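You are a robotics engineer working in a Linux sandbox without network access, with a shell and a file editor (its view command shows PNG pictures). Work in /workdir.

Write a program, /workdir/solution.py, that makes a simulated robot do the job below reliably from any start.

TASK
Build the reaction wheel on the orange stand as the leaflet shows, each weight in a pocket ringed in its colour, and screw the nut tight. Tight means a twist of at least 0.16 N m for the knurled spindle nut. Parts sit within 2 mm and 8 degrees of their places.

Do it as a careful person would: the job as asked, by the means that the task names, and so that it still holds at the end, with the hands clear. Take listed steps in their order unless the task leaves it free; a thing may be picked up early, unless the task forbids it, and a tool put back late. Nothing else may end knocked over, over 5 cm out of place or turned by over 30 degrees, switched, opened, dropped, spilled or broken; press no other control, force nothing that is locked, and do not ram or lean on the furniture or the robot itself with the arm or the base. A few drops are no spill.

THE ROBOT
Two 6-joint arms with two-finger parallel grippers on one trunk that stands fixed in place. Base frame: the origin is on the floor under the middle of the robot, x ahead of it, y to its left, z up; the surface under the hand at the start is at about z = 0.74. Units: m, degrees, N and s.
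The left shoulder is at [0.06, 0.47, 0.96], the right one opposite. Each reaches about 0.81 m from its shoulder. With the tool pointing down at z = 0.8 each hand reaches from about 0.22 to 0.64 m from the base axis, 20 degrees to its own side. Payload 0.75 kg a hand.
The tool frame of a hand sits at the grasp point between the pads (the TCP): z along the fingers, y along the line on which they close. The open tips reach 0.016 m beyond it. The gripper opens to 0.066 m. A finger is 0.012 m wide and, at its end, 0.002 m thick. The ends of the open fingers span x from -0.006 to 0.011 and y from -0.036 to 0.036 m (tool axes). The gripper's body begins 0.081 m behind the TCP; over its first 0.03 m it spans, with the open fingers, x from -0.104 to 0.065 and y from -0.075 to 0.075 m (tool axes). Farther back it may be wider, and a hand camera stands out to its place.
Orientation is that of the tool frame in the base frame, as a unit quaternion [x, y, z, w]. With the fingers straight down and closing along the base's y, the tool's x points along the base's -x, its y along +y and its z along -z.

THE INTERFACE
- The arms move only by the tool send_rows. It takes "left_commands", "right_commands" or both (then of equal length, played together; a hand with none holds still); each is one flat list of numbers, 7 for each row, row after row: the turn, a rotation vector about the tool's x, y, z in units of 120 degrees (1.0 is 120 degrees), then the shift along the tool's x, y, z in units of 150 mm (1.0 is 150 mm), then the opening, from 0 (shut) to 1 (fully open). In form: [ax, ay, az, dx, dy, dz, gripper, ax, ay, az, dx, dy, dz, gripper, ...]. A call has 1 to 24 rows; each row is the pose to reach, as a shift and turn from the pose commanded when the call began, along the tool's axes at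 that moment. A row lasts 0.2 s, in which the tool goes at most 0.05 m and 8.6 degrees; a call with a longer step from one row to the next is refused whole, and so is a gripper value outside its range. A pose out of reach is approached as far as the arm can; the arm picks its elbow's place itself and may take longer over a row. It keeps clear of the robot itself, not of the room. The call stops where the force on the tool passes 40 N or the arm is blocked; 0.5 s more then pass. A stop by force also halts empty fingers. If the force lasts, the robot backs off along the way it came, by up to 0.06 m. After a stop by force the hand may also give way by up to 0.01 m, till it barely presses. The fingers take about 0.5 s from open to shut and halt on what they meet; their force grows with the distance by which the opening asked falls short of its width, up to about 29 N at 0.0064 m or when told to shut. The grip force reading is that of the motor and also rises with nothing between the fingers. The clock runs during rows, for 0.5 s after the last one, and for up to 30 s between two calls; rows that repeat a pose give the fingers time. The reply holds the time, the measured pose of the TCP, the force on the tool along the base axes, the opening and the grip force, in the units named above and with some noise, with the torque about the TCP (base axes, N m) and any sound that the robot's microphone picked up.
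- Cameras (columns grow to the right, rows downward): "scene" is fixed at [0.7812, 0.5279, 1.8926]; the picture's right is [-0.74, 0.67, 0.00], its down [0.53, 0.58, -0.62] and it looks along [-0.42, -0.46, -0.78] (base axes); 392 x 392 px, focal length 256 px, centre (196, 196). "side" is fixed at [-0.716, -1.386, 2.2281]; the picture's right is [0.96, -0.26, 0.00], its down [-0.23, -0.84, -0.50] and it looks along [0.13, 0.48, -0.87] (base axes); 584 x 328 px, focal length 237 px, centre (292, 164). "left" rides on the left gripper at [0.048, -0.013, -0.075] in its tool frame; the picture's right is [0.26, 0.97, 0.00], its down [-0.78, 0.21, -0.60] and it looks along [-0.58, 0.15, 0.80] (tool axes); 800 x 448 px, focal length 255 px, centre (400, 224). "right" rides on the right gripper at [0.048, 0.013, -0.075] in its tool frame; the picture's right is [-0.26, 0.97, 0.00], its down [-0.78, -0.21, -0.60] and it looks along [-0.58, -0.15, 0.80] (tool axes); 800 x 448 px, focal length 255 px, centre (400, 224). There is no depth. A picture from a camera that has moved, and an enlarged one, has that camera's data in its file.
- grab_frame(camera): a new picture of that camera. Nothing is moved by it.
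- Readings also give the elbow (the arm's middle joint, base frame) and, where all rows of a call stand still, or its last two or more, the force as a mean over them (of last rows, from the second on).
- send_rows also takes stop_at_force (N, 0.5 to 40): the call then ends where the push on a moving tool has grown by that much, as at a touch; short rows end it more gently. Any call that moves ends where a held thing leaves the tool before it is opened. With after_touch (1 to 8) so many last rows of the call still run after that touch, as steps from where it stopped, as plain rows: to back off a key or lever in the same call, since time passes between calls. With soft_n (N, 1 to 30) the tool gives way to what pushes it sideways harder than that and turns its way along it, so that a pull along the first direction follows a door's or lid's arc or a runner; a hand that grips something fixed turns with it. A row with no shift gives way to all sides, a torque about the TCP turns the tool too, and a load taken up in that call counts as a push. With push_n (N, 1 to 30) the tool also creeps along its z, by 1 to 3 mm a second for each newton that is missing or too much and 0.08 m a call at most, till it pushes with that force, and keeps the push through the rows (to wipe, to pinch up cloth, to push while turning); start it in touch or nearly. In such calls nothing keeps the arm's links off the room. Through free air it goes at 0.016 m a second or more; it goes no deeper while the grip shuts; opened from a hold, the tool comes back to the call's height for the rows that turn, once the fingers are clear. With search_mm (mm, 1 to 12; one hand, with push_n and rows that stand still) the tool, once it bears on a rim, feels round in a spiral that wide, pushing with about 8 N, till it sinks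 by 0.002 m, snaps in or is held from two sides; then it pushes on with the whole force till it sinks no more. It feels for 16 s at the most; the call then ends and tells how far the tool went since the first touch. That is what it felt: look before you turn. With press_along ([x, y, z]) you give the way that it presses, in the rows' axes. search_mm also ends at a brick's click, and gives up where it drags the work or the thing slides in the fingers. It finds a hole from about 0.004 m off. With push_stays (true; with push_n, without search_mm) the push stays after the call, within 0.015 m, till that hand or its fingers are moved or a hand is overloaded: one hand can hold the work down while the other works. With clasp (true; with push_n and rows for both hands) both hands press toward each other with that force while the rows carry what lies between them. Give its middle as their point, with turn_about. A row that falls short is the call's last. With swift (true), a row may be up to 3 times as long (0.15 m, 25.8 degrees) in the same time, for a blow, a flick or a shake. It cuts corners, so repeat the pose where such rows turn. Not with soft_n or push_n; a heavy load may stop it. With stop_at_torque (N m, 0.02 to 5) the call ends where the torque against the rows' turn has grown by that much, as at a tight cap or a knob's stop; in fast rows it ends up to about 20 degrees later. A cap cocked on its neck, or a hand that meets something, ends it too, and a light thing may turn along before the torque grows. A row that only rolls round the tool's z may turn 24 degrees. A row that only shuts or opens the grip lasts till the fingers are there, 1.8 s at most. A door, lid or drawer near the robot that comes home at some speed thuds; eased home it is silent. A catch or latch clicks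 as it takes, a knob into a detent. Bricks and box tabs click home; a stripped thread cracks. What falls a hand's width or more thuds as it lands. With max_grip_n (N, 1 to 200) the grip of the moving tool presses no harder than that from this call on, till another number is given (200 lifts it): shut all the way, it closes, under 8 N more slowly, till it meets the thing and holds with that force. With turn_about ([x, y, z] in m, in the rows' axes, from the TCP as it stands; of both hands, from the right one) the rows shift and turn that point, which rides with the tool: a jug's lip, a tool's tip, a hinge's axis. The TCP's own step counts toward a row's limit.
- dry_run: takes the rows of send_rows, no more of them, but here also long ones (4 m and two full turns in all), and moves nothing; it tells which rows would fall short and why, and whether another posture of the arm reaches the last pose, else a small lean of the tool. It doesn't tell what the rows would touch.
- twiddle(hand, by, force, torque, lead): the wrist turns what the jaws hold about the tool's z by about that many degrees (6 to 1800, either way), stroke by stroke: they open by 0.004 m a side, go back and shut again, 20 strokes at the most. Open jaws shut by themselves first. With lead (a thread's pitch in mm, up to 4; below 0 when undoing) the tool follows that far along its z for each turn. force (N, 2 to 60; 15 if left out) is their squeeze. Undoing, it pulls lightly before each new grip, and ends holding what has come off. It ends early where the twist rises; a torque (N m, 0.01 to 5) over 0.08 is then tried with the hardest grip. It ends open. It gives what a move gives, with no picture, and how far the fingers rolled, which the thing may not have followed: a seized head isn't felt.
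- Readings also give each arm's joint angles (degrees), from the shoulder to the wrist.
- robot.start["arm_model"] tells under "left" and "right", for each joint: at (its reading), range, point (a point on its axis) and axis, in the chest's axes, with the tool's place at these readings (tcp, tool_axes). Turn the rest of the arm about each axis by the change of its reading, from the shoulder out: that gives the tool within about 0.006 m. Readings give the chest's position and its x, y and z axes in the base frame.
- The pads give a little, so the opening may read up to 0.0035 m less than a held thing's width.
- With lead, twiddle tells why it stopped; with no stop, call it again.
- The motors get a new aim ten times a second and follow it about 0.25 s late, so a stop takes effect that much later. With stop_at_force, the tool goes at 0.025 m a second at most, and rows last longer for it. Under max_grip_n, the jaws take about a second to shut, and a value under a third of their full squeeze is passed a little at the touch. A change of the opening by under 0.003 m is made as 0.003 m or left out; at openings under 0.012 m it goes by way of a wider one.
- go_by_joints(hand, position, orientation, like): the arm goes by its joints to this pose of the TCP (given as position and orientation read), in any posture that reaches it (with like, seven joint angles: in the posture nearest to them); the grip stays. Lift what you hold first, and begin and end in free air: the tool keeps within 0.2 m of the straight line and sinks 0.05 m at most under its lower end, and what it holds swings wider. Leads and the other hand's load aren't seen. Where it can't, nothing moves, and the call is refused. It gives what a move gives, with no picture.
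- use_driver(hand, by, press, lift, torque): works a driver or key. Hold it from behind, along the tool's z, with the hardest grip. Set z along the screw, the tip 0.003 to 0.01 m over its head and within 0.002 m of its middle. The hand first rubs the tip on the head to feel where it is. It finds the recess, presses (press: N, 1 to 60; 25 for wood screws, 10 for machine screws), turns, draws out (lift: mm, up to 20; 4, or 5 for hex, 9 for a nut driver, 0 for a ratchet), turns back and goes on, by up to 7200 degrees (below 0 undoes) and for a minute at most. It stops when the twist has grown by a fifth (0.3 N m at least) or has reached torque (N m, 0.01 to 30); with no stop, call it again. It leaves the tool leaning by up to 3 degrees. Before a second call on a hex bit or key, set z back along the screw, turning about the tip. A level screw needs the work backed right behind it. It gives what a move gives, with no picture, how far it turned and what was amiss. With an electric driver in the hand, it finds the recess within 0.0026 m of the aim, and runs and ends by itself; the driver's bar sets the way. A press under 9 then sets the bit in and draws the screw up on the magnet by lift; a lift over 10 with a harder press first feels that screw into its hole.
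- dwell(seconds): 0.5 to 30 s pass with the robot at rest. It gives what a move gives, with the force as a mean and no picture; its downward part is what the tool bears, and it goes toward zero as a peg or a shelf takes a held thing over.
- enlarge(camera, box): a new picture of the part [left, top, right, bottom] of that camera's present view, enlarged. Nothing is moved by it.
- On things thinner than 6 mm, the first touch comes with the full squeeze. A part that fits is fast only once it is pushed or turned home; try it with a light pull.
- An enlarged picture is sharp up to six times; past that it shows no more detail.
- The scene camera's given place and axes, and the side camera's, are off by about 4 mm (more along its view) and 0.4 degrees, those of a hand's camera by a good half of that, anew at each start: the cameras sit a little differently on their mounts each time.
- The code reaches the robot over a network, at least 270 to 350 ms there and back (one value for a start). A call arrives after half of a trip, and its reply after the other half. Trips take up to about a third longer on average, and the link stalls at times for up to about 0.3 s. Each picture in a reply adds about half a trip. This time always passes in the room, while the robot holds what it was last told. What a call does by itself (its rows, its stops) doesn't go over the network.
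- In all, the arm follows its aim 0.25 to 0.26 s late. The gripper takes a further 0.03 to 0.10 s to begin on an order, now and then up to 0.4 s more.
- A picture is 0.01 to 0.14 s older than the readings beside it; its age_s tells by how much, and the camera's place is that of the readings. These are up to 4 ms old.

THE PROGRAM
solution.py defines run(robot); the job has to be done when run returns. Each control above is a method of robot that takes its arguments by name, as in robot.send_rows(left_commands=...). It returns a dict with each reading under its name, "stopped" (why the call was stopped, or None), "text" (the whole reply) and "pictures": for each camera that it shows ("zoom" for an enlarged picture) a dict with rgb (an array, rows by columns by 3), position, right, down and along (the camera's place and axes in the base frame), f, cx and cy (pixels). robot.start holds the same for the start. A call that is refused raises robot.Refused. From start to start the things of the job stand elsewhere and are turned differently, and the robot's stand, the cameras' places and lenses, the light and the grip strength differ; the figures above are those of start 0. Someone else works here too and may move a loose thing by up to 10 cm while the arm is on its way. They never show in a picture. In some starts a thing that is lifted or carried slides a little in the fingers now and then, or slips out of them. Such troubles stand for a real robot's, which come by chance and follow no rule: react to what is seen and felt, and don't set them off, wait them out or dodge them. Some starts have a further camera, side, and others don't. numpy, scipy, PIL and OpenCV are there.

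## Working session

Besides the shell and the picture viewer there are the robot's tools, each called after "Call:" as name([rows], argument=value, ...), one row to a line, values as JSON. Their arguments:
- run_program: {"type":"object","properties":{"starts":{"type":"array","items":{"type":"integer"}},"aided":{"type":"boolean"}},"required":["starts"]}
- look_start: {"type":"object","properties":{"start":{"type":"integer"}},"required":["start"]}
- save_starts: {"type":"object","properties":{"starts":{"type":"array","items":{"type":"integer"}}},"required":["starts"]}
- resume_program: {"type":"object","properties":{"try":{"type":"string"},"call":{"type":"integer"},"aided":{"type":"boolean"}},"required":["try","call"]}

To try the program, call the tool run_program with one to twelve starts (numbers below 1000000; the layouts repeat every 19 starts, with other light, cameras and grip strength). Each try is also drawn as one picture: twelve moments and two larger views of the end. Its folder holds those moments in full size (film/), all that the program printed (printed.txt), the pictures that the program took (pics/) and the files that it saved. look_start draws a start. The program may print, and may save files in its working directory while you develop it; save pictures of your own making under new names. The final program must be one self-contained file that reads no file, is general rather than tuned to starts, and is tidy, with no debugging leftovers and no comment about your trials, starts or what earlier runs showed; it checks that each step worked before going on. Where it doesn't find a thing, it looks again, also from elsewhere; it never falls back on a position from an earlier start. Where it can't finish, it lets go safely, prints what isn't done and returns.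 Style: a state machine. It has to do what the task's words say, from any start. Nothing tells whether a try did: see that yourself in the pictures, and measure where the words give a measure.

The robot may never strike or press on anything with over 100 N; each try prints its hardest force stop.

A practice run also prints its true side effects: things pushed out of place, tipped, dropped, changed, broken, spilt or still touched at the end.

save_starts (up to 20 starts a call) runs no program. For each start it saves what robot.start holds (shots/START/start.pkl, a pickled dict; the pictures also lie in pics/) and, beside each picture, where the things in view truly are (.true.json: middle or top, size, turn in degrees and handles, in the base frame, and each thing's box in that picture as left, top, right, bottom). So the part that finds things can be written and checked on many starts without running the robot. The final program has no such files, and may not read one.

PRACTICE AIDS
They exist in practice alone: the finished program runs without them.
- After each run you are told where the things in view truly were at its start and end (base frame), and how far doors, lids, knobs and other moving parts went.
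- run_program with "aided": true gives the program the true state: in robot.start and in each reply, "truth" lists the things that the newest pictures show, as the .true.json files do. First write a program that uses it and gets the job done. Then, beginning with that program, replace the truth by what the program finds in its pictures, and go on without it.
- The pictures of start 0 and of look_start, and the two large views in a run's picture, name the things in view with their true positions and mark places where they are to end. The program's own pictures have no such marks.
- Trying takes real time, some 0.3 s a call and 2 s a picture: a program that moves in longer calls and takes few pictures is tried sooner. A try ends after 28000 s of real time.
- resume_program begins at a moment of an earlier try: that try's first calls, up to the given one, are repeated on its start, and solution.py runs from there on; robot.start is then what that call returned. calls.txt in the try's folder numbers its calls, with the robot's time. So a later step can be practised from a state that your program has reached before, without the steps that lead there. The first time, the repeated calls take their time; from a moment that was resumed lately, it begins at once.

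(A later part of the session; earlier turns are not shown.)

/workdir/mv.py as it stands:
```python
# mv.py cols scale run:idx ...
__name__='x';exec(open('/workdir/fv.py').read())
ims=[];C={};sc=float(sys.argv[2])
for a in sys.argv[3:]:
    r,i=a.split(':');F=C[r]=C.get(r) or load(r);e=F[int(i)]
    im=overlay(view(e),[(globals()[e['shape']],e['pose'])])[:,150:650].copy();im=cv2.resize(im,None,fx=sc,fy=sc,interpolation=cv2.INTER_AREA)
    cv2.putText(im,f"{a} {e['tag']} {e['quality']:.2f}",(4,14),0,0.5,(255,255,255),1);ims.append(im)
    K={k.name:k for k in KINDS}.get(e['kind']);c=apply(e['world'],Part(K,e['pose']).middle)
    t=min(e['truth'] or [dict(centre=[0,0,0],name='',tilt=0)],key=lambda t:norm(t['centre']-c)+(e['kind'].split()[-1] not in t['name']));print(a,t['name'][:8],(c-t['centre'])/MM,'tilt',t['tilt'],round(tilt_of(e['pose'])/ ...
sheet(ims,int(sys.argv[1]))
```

Call:
run_program(starts=[2,7], aided=true)

```text
start 2: the program ran to its end; ended at 1305 s after 826 calls; force stops 0; side effects: rw nut is still touched; picture: runs/045_start2/film.png
truly, at the start (base frame, m): spacer ring middle [0.385, 0.199, 0.745], turned -86.0 degrees; pocketed reaction wheel middle [0.565, 0.341, 0.751], turned -38.0 degrees; brass rim weight middle [0.399, 0.042, 0.75], turned -60.0 degrees; steel rim weight middle [0.54, 0.008, 0.75], turned -87.0 degrees; aluminium rim weight middle [0.338, -0.079, 0.75], turned -116.0 degrees; steel rim weight middle [0.503, -0.071, 0.75], turned -117.0 degrees; brass rim weight middle [0.371, -0.099, 0.75], turned -103.0 degrees; steel rim weight middle [0.388, -0.134, 0.75], turned -122.0 degrees; aluminium rim weight middle [0.576, -0.003, 0.75], turned -116.0 degrees; clamp disc middle [0.587, -0.112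, 0.746], turned -101.0 degrees; knurled spindle nut middle [0.6, 0.153, 0.747], turned -94.0 degrees
truly, at the end (base frame, m): pocketed reaction wheel middle [0.492, 0.11, 0.805], turned -91.0 degrees; brass rim weight middle [0.399, 0.042, 0.75], turned -60.0 degrees; steel rim weight middle [0.54, 0.008, 0.75], turned -87.0 degrees; aluminium rim weight middle [0.338, -0.079, 0.75], turned -116.0 degrees; brass rim weight middle [0.371, -0.099, 0.75], turned -103.0 degrees; steel rim weight middle [0.388, -0.134, 0.75], turned -122.0 degrees; aluminium rim weight middle [0.576, -0.003, 0.75], turned -116.0 degrees; steel rim weight middle [0.577, 0.037, 0.75], turned -61.0 degrees; clamp disc middle [0.492, 0.11, 0.823], turned 132.0 degrees; knurled spindle nut middle [0.492, 0.111, 0.843], turned -73.0 degrees; leaflet middle [0.781, 0.172, 0.873], turned -97.0 degrees
Setback: a part slipped out of the fingers.
Setback: the wheel is not in its place.
Setback: the wheel is not between the fingers.
Setback: a part slipped out of the fingers.
Setback: the wheel is not in its place.
Setback: a part slipped out of the fingers.
Setback: the clamp disc is not in its place.
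Setback: a part slipped out of the fingers.
Setback: the clamp disc is not in its place.
Setback: the clamp disc is not between the fingers.
Setback: the clamp disc is not in its place.
Setback: a part slipped out of the fingers.
Setback: the nut is not in its place.
Setback: a part slipped out of the fingers.
Setback: the nut is not in its place.
real 1162 s, cpu 176 s, 826 calls, 202 pictures

start 7: the program ran to its end; ended at 998 s after 665 calls; force stops 0; side effects: rw nut is still touched; picture: runs/045_start7/film.png
truly, at the start (base frame, m): spacer ring middle [0.511, 0.235, 0.745], turned -71.0 degrees; pocketed reaction wheel middle [0.471, 0.338, 0.751], turned -76.0 degrees; brass rim weight middle [0.405, -0.003, 0.75], turned -119.0 degrees; steel rim weight middle [0.544, -0.043, 0.75], turned -98.0 degrees; aluminium rim weight middle [0.554, -0.169, 0.75], turned -105.0 degrees; steel rim weight middle [0.5, -0.103, 0.75], turned -89.0 degrees; brass rim weight middle [0.353, -0.061, 0.75], turned -60.0 degrees; steel rim weight middle [0.507, -0.195, 0.75], turned -100.0 degrees; aluminium rim weight middle [0.37, 0.09, 0.75], turned -61.0 degrees; steel rim weight middle [0.393, 0.055, 0.75], turned -90.0 degrees; clamp disc middle [0.607, -0.089, 0.746], turned -90.0 degrees
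truly, at the end (base frame, m): pocketed reaction wheel middle [0.492, 0.11, 0.805], turned -89.0 degrees; brass rim weight middle [0.405, -0.003, 0.75], turned -119.0 degrees; aluminium rim weight middle [0.554, -0.169, 0.75], turned -105.0 degrees; brass rim weight middle [0.353, -0.061, 0.75], turned -60.0 degrees; steel rim weight middle [0.507, -0.195, 0.75], turned -100.0 degrees; aluminium rim weight middle [0.37, 0.09, 0.75], turned -61.0 degrees; steel rim weight middle [0.393, 0.055, 0.75], turned -90.0 degrees; clamp disc middle [0.491, 0.11, 0.823], turned 146.0 degrees; knurled spindle nut middle [0.492, 0.11, 0.842], turned 164.0 degrees; leaflet middle [0.779, 0.131, 0.873], turned -91.0 degrees
Setback: a part slipped out of the fingers.
Setback: the wheel is not in its place.
Setback: a part slipped out of the fingers.
Setback: the wheel is not in its place.
Setback: the wheel is not between the fingers.
Setback: a part slipped out of the fingers.
Setback: the clamp disc is not in its place.
Setback: a part slipped out of the fingers.
Setback: the clamp disc is not in its place.
Setback: a part slipped out of the fingers.
Setback: the nut is not in its place.
Setback: a part slipped out of the fingers.
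Setback: a part slipped out of the fingers.
Setback: the nut is not in its place.
real 900 s, cpu 141 s, 665 calls, 168 pictures
```

```bash
cd /workdir && for s in 2 7; do echo "--- $s"; grep -E "fell|plan|SETBACK|stray|grasp|!!" runs/045_start$s/log.txt | cut -c1-150 | sed -n '3,$p'; done
```

```text
--- 2
  plan left wheel [564.3 342.1 740. ] cost 1.4 lean 0 joints [-14.   47.9  71.5  -0.5  60.7 -18.3] None
  #33 grasp wheel q 0.98 seen 0.82 off [-0.  -0.1  0.6] [-0.  0. -0.]
  !! fell wheel  [28. 95. 11.] 180
SETBACK 139 a part slipped out of the fingers
SETBACK 144 the wheel is not in its place
  #37 stray wheel q 0.85 seen 0.76 off [ 3.5  2.7 -7.3] [-46.9 173.6   0.1]
  plan left wheel [519.4 204.6 763. ] cost 116.9 lean 60 joints [ -8.2  68.5  47.5 -54.5  93.7  35. ] [468.8 319.8 783.1]
  #39 grasp wheel q 0.73 seen 0.96 off [ 0.6  1.1 -0.3] [-0.4  0.2 -0. ]
SETBACK 164 the wheel is not between the fingers
  #40 stray wheel q 0.65 seen 0.90 off [  2.  -11.7  -8.7] [ -85.4 -156.6   -6.4]
  #41 stray wheel q 0.90 seen 0.48 off [-20.2   2.5  -6.3] [  41.1 -174.7   -1.2]
  #42 stray wheel q 0.77 seen 1.00 off [ 8.3 -2.4 -6.6] [ 44.8 173.8  -0. ]
  #43 stray wheel q 0.91 seen 0.96 off [ 1.  -4.9 -6.1] [-156.2  -89.4   -0.2]
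  plan left wheel [510.1 188.7 763. ] cost 116.5 lean 60 joints [-10.   67.3  50.  -54.9  92.2  35.5] [436.2 307.1 783.1]
  #45 grasp wheel q 0.76 seen 0.96 off [-0.2  0.3 -0.5] [-0.4  0.2 -0.1]
  plan left wheel [550.8 294.9 740. ] cost 1.2 lean 0 joints [-19.4  48.   71.2  -0.5  60.7   1.6] None
  #47 grasp wheel q 0.98 seen 0.81 off [0.1 0.  0.5] [-0.   0.  -0.2]
  !! fell wheel  [21. 62. 32.] 26
SETBACK 245 a part slipped out of the fingers
SETBACK 250 the wheel is not in its place
  #51 stray wheel q 0.99 seen 0.90 off [ 9.2 11.4 -8. ] [-11.8  26.3  91.5]
  plan left wheel [511.3 168.  761.7] cost 105.4 lean 26 joints [-22.8  49.1  69.6 -29.7  63.2 -77.9] [447.7 298.3 740. ]
  #52 grasp wheel q 0.99 seen 0.77 off [-0.5  0.9  0.4] [-0.1 -0.1  0.1]
  plan left wheel [538.6 278.7 740. ] cost 3.7 lean 0 joints [-21.3  46.9  73.5  -0.5  59.8 -58.2] None
  #55 grasp wheel q 1.00 seen 0.80 off [0.  0.1 0.7] [-0.   0.   0.6]
  plan right clamp disc [ 588.1 -111.7  740. ] cost 106.3 lean 20 joints [32.9 58.9 53.2  3.8 46.7 -2.8] [321.2  10.6 740. ]
  #59 grasp clamp disc q 0.91 seen 0.95 off [-2.9 -1.1  1.4] [ 0. -0. -0.]
  plan left clamp disc [322.2  12.  740. ] cost 0.1 lean 0 joints [-59.9  50.   69.3  -0.6  60.8   1.7] None
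  #62 grasp clamp disc q 0.90 seen 0.86 off [0.1 0.2 0.9] [ 0. -0. -0.]
  !! fell clamp disc  [-109.   34.    6.] 180
SETBACK 378 a part slipped out of the fingers
SETBACK 383 the clamp disc is not in its place
  #66 stray clamp disc q 0.95 seen 1.00 off [  4.1  14.1 -16.1] [  0.  179.9  -0. ]
  plan right clamp disc [382.5 144.3 753. ] cost 116.0 lean 60 joints [ 76.   69.3  46.1 -66.7  53.2   8.8] [267.6 117.3 778.9]
  #67 grasp clamp disc q 0.99 seen 1.00 off [ 0.2 -0.4 -1. ] [-0.1 -0.2 -0. ]
  plan left clamp disc [340.6 156.4 740. ] cost 0.1 lean 0 joints [-47.9  33.5 102.6  -0.5  43.9   1.5] None
  #69 grasp clamp disc q 0.96 seen 0.84 off [0.2 0.1 0.8] [ 0. -0.  0.]
  !! fell clamp disc  [-70.  -2.  38.] 65
SETBACK 449 a part slipped out of the fingers
SETBACK 454 the clamp disc is not in its place
  #73 stray clamp disc q 0.81 seen 0.82 off [ 0.7 -0.6  9.8] [-161.4   -9.1   66.3]
  plan right clamp disc [431.5 108.1 779.8] cost 110.3 lean 33 joints [ 58.   55.5  52.2  -8.4  40.  -37. ] [361.6 211.4 781.3]
  #74 grasp clamp disc q 0.11 seen 1.00 off [ 7.  -4.1 -3.1] [-0.6 -1.3  0.6]
SETBACK 468 the clamp disc is not between the fingers
SETBACK 475 the clamp disc is not in its place
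  #77 stray clamp disc q 0.71 seen 0.63 off [  0.8  10.8 -54.6] [155.2  -6.  -86.9]
  #78 stray clamp disc q 0.78 seen 1.00 off [ 1.3 -1.  10.9] [-151.7   15.3   78.6]
  #79 stray clamp disc q 0.65 seen 1.00 off [-44.7  34.1  99.9] [-167.9   13.9   60.3]
  #80 stray clamp disc q 0.45 seen 0.73 off [5.8 8.4 7.6] [  88.9    1.8 -150.1]
  #81 stray clamp disc q 0.86 seen 1.00 off [-7.  -4.2  7.9] [ -2.1 117.2   3.6]
  plan right clamp disc [426.3 108.  776.1] cost 122.5 lean 57 joints [ 47.3  51.6  76.7  90.7  30.2 -92.7] [325.4 157.6 781.3]
  #82 grasp clamp disc q 0.75 seen 1.00 off [-0.7 -3.3  1.1] [ 0.6 -1.5  1. ]
  #84 stray clamp disc q 0.91 seen 1.00 off [  4.1  10.2 -16.5] [-155.8   90.    -0.2]
  plan left clamp disc [298.8 119.  753. ] cost 116.5 lean 60 joints [-74.9  61.8  62.6  38.4 103.1 -51.3] [250.4 225.6 778.9]
  #85 grasp clamp disc q 1.00 seen 0.93 off [-0.3 -1.3  0.2] [0.1 0.1 0. ]
  plan left clamp disc [313.  149.5 740. ] cost 0.1 lean 0 joints [-51.4  31.9 105.9  -0.5  42.2   1.5] None
  #87 grasp clamp disc q 0.92 seen 0.84 off [-0.1  0.2  0.9] [ 0. -0. -0.]
  plan left nut [600.5 154.7 740. ] cost 109.6 lean 20 joints [-25.5  61.5  48.3 -17.4  56.7  53.8] [555.6 244.1 740. ]
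  #91 grasp nut q 1.00 seen 1.00 off [-0.4  0.5  1.3] [0. 0. 0.]
  plan left nut [558.4 243.5 740. ] cost 0.1 lean 0 joints [-24.2  53.7  61.9  -0.5  64.4   1.7] None
  #94 grasp nut q 0.83 seen 1.00 off [-0.3 -0.2  0.9] [-0.  0.  0.]
  !! fell nut  [31. 94.  7.] 180
SETBACK 697 a part slipped out of the fingers
SETBACK 702 the nut is not in its place
  #99 stray nut q 0.92 seen 1.00 off [  7.6   6.7 -14.4] [ -0.  180.    0.6]
  plan left nut [523.1 203.7 755. ] cost 115.0 lean 35 joints [-17.4  63.6  49.9 -32.9  82.9 -57. ] [522.5 287.1 754.9]
  #100 grasp nut q 1.00 seen 1.00 off [-0.3  1.2  0.5] [-0.5  0.3  0. ]
  #102 stray nut q 0.66 seen 1.00 off [ -8.8 -35.6 -16.3] [-45.1  61.8  62.7]
  #103 stray nut q 0.88 seen 0.44 off [ -5.5   3.2 -12.6] [ 84.9  57.2 -85.4]
  #104 stray nut q 1.00 seen 1.00 off [  4.7   8.4 -12.4] [ 85.4  56.9 -85.2]
  plan left nut [545.2 267.6 755. ] cost 126.3 lean 25 joints [ -31.9   52.4   67.    26.1   67.7 -109.8] [540.4 336.8 747.5]
  #105 grasp nut q 0.95 seen 1.00 off [-0.5 -0.7  1.2] [ 0.2 -0.1 -0.1]
  plan left nut [541.2 265.  740. ] cost 0.1 lean 0 joints [-22.9  48.8  71.8  -0.5  59.4   1.6] None
  #108 grasp nut q 0.80 seen 1.00 off [-0.7  0.   1. ] [0. 0. 0.]
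  !! fell nut  [ 21. 110.   7.] 180
SETBACK 792 a part slipped out of the fingers
SETBACK 797 the nut is not in its place
  #113 stray nut q 0.82 seen 1.00 off [  7.2   8.9 -32.6] [   0.1   -0.  -120. ]
  plan left nut [512.2 218.1 740. ] cost 0.9 lean 0 joints [-28.9  47.8  73.8  -0.5  58.5 -18.4] None
  #114 grasp nut q 0.64 seen 1.00 off [ 0.3 -0.  -2.8] [-0. -0.  0.]
--- 7
  plan left wheel [470.9 338.8 740. ] cost 0.5 lean 0 joints [-18.2  33.7 100.    1.2  45.6   0.2] None
  #32 grasp wheel q 0.96 seen 0.88 off [-0.6 -0.1  1. ] [-0. -0. -0.]
  !! fell wheel  [-5. 92. 11.] 180
SETBACK 150 a part slipped out of the fingers
SETBACK 155 the wheel is not in its place
  #36 stray wheel q 0.90 seen 0.59 off [-11.7   8.1  -6.6] [-130.9  123.3   -0.3]
  #37 stray wheel q 0.20 seen 0.52 off [-27.4  29.2  37.9] [ 76.8   3.9 -89.9]
  #38 stray wheel q 0.90 seen 0.68 off [-3.   7.6 -7. ] [-89.7 155.6   0.1]
  plan left wheel [486.1 201.6 763. ] cost 116.7 lean 60 joints [ -9.6  60.4  64.6 -53.5  86.9  40.6] [359.4 251.3 783.1]
  #41 grasp wheel q 0.87 seen 0.96 off [-0.2  2.3 -1.3] [-0.4  0.2  0. ]
  plan left wheel [459.7 275.1 740. ] cost 3.8 lean 0 joints [-26.4  35.6  96.2   1.2  47.6 -19.7] None
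  #44 grasp wheel q 0.94 seen 0.86 off [-0.3  0.   1. ] [-0.   0.   0.2]
  !! fell wheel  [-17. 136.  11.] 180
SETBACK 219 a part slipped out of the fingers
SETBACK 224 the wheel is not in its place
  #48 stray wheel q 1.00 seen 0.31 off [-21.7  17.6 -30.8] [-82.1 101.3  47.4]
  #49 stray wheel q 0.14 seen 0.79 off [-26.2  15.1  50.1] [-0.5 39.8  1.9]
  #50 stray wheel q 0.83 seen 1.00 off [ 7.9 -1.3 -5.1] [   2.2 -180.     0.2]
  plan left wheel [476.4 245.9 763. ] cost 116.4 lean 60 joints [ -7.6  66.4  51.7 -45.  101.5  43.8] [424.6 363.8 783.1]
  #52 grasp wheel q 0.59 seen 0.96 off [-2.1  3.  -1. ] [-0.6 -0.3  0.2]
SETBACK 238 the wheel is not between the fingers
  #54 stray wheel q 0.93 seen 1.00 off [ -1.9 -13.5  -8.4] [172.8 -49.   -0.2]
  plan left wheel [474.9 248.3 763. ] cost 116.8 lean 60 joints [ -5.   58.3  69.2 -49.9  89.3  45.7] [424.6 363.8 783.1]
  #56 grasp wheel q 0.79 seen 0.96 off [-0.8  0.2 -1.5] [-0.4  0.2  0. ]
  plan left wheel [450.5 271.7 740. ] cost 3.4 lean 0 joints [-27.3  34.7  98.1   1.2  46.6 -19.7] None
  #59 grasp wheel q 0.95 seen 0.85 off [-0.3 -0.   1.3] [-0.  -0.   0.1]
  plan right clamp disc [607.5 -89.  740. ] cost 107.7 lean 25 joints [34.7 62.2 48.3  1.3 42.7  1.8] [307.4  13.9 740. ]
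  #63 grasp clamp disc q 0.93 seen 0.96 off [-0.3  0.9  2.6] [-0. -0. -0.]
  plan left clamp disc [307.6  16.7 740. ] cost 0.1 lean 0 joints [-61.7  48.   73.4   0.7  58.    0.6] None
  #66 grasp clamp disc q 0.97 seen 0.88 off [-0.1  0.1  0.6] [0. 0. 0.]
  !! fell clamp disc  [-17.  -3.  93.] 35
SETBACK 396 a part slipped out of the fingers
SETBACK 401 the clamp disc is not in its place
  #70 stray clamp disc q 0.95 seen 1.00 off [-9.6  3.  58.5] [  51.6   15.3 -169. ]
  plan left clamp disc [478.2 108.4 828.5] cost 106.4 lean 35 joints [-53.8  39.4  80.   41.8  55.6  86.7] [360.7 212.1 740. ]
  #71 grasp clamp disc q 0.78 seen 0.79 off [-1.3 -2.2  0.8] [-0.2  0.2 -0.1]
  plan left clamp disc [363.6 210.8 740. ] cost 0.1 lean 0 joints [-41.   30.9 108.3   1.   40.2   0.3] None
  #74 grasp clamp disc q 0.97 seen 0.87 off [-0.5 -0.   1.3] [-0.  0.  0.]
  !! fell clamp disc  [-113.   50.    6.] 0
SETBACK 454 a part slipped out of the fingers
SETBACK 459 the clamp disc is not in its place
  plan left clamp disc [378.8 159.7 740. ] cost 1.6 lean 5 joints [-44.7  34.4 101.2   1.   38.9   0.3] None
  #79 grasp clamp disc q 0.93 seen 0.88 off [-0.4  0.3  1. ] [-0. -0. -0.]
  plan left nut [605.3 137.3 740. ] cost 112.9 lean 25 joints [-26.2  62.2  48.2 -21.3  52.9  56.9] [558.7 230.8 740. ]
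  #83 grasp nut q 1.00 seen 1.00 off [-0.3  0.7  0.7] [ 0.  0. -0.]
  plan left nut [560.4 230.4 740. ] cost 0.1 lean 0 joints [-26.   55.1  59.1   1.   65.1   0.5] None
  #86 grasp nut q 0.95 seen 1.00 off [-0.9 -0.   1.3] [-0.  0. -0.]
  !! fell nut  [20. 17. 89.] 16
SETBACK 557 a part slipped out of the fingers
SETBACK 562 the nut is not in its place
  #90 stray nut q 0.99 seen 1.00 off [-32.2  -0.2  53.3] [ 0.4 17.2 58.4]
  plan left nut [508.9 125.9 823.3] cost 110.2 lean 2 joints [-36.6  51.5  49.4  -1.1  78.  -58. ] [522.6 248.6 740. ]
  #91 grasp nut q 0.96 seen 1.00 off [-0.5  0.2  0. ] [ 0.1 -0.1 -0. ]
  !! 582 stopped in row 5 (left hand): the held thing left the tool; the commanded pose is now the measured one ['stopped in row 5 (left hand): the he
SETBACK 582 a part slipped out of the fingers
  #94 stray nut q 0.81 seen 1.00 off [ -8.5  -3.3 -32. ] [-0.1 -0.1 60. ]
  plan left nut [409.6 238.5 740. ] cost 0.1 lean 0 joints [-34.   33.1 104.    1.1  42.3   0.2] None
  #95 grasp nut q 0.67 seen 1.00 off [ 0.1  0.  -2.2] [ 0.  0. -0.]
  !! fell nut  [-45. 122.   7.] 0
SETBACK 617 a part slipped out of the fingers
SETBACK 622 the nut is not in its place
  plan left nut [446.2 232.1 740. ] cost 1.0 lean 0 joints [-32.1  37.7  94.5   1.1  47.2 -19.8] None
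  #100 grasp nut q 0.98 seen 1.00 off [-0.8 -0.   1.2] [ 0.  0. -0.]
```

```bash
cd /workdir && python3 mv.py 4 0.8 045_start2:39 045_start2:45 045_start7:52 045_start7:56 045_start2:73 045_start2:74 045_start2:78 045_start2:81 045_start2:113 045_start2:114 045_start7:94 045_start7:95; awk '/#39 grasp/,/SETBACK 164/' runs/045_start2/log.txt | cut -c1-150;  awk '/#45 grasp/,/== CHOOSE/' runs/045_start2/log.txt | cut -c1-150; grep -B1 -A1 over runs/045_start2/log.txt | tail -14 | cut -c1-120
```

```text
045_start2:39 pocketed [-0.04  0.66  0.25] tilt 180 180
045_start2:45 pocketed [-0.19  1.02  0.01] tilt 180 180
045_start7:52 pocketed [-0.67  2.76 -0.48] tilt 180 179
045_start7:56 pocketed [-0.86  2.37 -0.98] tilt 180 180
045_start2:73 clamp di [ 4.93  0.42 -2.84] tilt 65 135
045_start2:74 clamp di [12.02 -3.77 -6.06] tilt 65 136
045_start2:78 clamp di [ 3.95  0.42 -0.8 ] tilt 65 125
045_start2:81 clamp di [ 8.93  0.12 -3.03] tilt 65 117
045_start2:113 knurled  [-0.02 -0.79 -2.14] tilt 180 0
045_start2:114 knurled  [-0.44  0.36 -2.32] tilt 180 0
045_start7:94 knurled  [ 0.69  0.28 -1.46] tilt 180 0
045_start7:95 knurled  [-0.96  0.76 -1.66] tilt 180 0
  #39 grasp wheel q 0.73 seen 0.96 off [ 0.6  1.1 -0.3] [-0.4  0.2 -0. ]
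    153 m   1.4  -1.0 z  41.8 ( 19.1) lvl  41.0 load  0.1 sink  0.0 g 0.3 sw 0.0 trim [ 0.8 -3.5] rot [-0.3 -0.5  0.9]
    154 m  -1.0  -0.5 z  36.2 ( 13.4) lvl  37.5 load  0.5 sink  3.5 g 0.3 sw 0.0 trim [ 1.1 -2.2] rot [-0.4  0.   0.8]
    155 m   0.1  -0.5 z  31.1 (  8.4) lvl  34.0 load -0.9 sink  3.5 g 0.3 sw 0.0 trim [ 1.3 -2.8] rot [-0.3  0.   1.1]
    156 m   0.7  -0.7 z  30.4 (  7.7) lvl  30.5 load  0.0 sink  3.5 g 0.3 sw 0.0 trim [ 1.5 -2.8] rot [-0.2 -0.2  1.1]
    157 m  -0.8  -0.2 z  24.6 (  1.9) lvl  27.0 load  0.1 sink  3.5 g 0.3 sw 0.0 trim [ 1.7 -2. ] rot [-0.4  0.5  0.6]
    158 m  -0.0  -0.5 z  20.1 ( -2.6) lvl  25.5 load -2.0 sink  1.5 g 0.3 sw 0.0 trim [ 1.7 -2.5] rot [-0.1  0.3  1.1]
    159 m   2.2   3.2 z  19.3 ( -3.4) lvl  25.5 load -0.5 sink  0.0 g 0.0 sw 0.0 trim [ 1.7 -2.5] rot [0.1 0.3 1.2]
    160 m   4.1   6.9 z  19.2 ( -3.5) lvl  25.5 load  1.9 sink  0.0 g 0.0 sw 0.0 trim [ 1.7 -2.5] rot [-0.2  0.3  1.5]
    161 m   5.9  10.4 z  19.1 ( -3.6) lvl  25.5 load  2.5 sink  0.0 g 0.0 sw 0.0 trim [ 1.7 -2.5] rot [-0.   0.3  1.8]
    162 m   7.6  13.9 z  19.1 ( -3.6) lvl  25.5 load  2.0 sink  0.0 g 0.0 sw 0.0 trim [ 1.7 -2.5] rot [0.  0.1 2. ]
    163 m   8.9  17.1 z  19.1 ( -3.7) lvl  25.5 load  1.4 sink  0.0 g 0.0 sw 0.0 trim [ 1.7 -2.5] rot [-0.   0.1  2.3]
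SETBACK 164 the wheel is not between the fingers
  #45 grasp wheel q 0.76 seen 0.96 off [-0.2  0.3 -0.5] [-0.4  0.2 -0.1]
    188 m   0.2  -0.7 z  38.0 ( 15.4) lvl  39.4 load -1.6 sink  0.0 g 0.3 sw 0.0 trim [ 0.3 -3.6] rot [-0.  -0.3  0.8]
    189 m   0.1  -0.6 z  36.4 ( 13.9) lvl  35.9 load -0.9 sink  3.5 g 0.3 sw 0.0 trim [ 0.5 -3.3] rot [-0.  -0.2  0.7]
    190 m  -1.0  -0.5 z  33.5 ( 11.0) lvl  32.4 load  0.2 sink  3.5 g 0.3 sw 0.0 trim [ 0.7 -3.3] rot [-0.1 -0.1  0.7]
    191 m  -1.5  -0.6 z  28.1 (  5.6) lvl  28.9 load -0.2 sink  3.5 g 0.3 sw 0.0 trim [ 0.9 -3.9] rot [-0.1  0.2  0.7]
    192 m   1.0   0.0 z  27.0 (  4.5) lvl  28.9 load -2.4 sink  0.0 g 0.3 sw 0.0 trim [ 1.1 -4.9] rot [-0.1 -0.4  0.8]
    193 m   1.2  -0.2 z  26.1 (  3.5) lvl  25.7 load -1.0 sink  3.2 g 0.3 sw 0.0 trim [ 1.1 -4.1] rot [-0.1 -0.5  0.8]
    194 m   0.9  -0.2 z  26.2 (  3.7) lvl  25.7 load -0.4 sink  0.0 g 0.3 sw 0.0 trim [ 1.1 -3.1] rot [-0.  -0.2  1. ]
    195 m  -0.4   0.2 z  23.0 (  0.5) lvl  23.1 load -0.3 sink  2.6 g 0.3 sw 0.0 trim [ 1.1 -2.3] rot [-0.2  0.4  0.5]
    196 m   0.9   0.6 z  22.6 (  0.1) lvl  23.1 load  0.3 sink  0.0 g 0.0 sw 0.0 trim [ 1.1 -2.3] rot [-0.2  0.3  0.3]
    197 m   1.6   3.6 z  19.6 ( -2.9) lvl  23.1 load -0.3 sink  0.0 g 0.0 sw 0.0 trim [ 1.1 -2.3] rot [-0.5  0.6  1. ]
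    198 m   3.4   7.2 z  19.3 ( -3.2) lvl  23.1 load  1.5 sink  0.0 g 0.0 sw 0.0 trim [ 1.1 -2.3] rot [-0.3  0.6  1.3]
    199 m   5.0  10.7 z  19.3 ( -3.2) lvl  23.1 load  1.0 sink  0.0 g 0.0 sw 0.0 trim [ 1.1 -2.3] rot [-0.1  0.5  1.7]
    200 m   6.9  14.1 z  19.4 ( -3.2) lvl  23.1 load  1.8 sink  0.0 g 0.0 sw 0.0 trim [ 1.1 -2.3] rot [-0.1  0.4  2.2]
== SET_DOWN call 202 t352
    209 m  -2.1  -0.2 z  36.5 (  9.4) lvl  38.0 load  0.2 sink  3.5 g 0.3 sw 0.0 trim [ 0.2 -3.4] rot [-0.2  0.1  0.5]
    210 m   2.4  -0.1 z  33.3 (  6.2) lvl  34.5 load -0.5 sink  3.5 g 0.3 sw 0.0 trim [ 0.2 -4.9] rot [-0.  -1.1  0.9]
    211 m   1.0  -0.0 z  32.3 (  5.2) lvl  31.0 load  2.6 sink  3.5 g 0.3 sw 0.0 trim [ 0.2 -3. ] rot [-0.1 -0.7  0.5]
    212 m   1.0   0.1 z  32.2 (  5.0) lvl  27.5 load  1.9 sink  3.5 g 0.3 sw 0.0 trim [ 0.2 -2.3] rot [-0.2 -0.6  0.6]
    213 m   1.1   1.6 z  30.5 (  3.4) lvl  24.0 load  3.4 sink  3.5 g 0.3 sw 0.0 trim [ 0.2 -1.5] rot [-0.9 -0.   0.9]
    214 m   1.7   2.3 z  29.6 (  2.4) lvl  21.6 load  6.1 sink  2.3 g 0.3 sw 0.0 trim [-0.4 -1.2] rot [-0.9  0.1  1.1]
== CHOOSE call 218 t381
   over 18 17 0.30357142857142855
    519 m  -1.7   0.9 z  68.5 ( 48.5) lvl  65.3 load  0.8 sink  3.5 g 0.3 sw 0.0 trim [-0.5 -1.6] rot [0.  0.4 0.3]
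--
  #86 real clamp disc q 0.93 seen 0.98 off [0.2 0.1 0.4] [ 0. -0. -0.]
   over 83 15 0.19736842105263158
  bench [('red w', 338, -80), ('steel', 388, -135), ('brass', 371, -100), ('red w', 573, -2), ('steel', 573, 37), ('stee
--
  #98 real nut q 0.79 seen 1.00 off [ 0.6  0.5 -2.4] [-0.  0. -0.]
   over 75 114 0.8976377952755905
  #99 stray nut q 0.92 seen 1.00 off [  7.6   6.7 -14.4] [ -0.  180.    0.6]
--
  #112 real nut q 0.84 seen 1.00 off [ 0.4  0.8 -2.4] [-0. -0.  0.]
   over 80 121 0.952755905511811
  #113 stray nut q 0.82 seen 1.00 off [  7.2   8.9 -32.6] [   0.1   -0.  -120. ]
```

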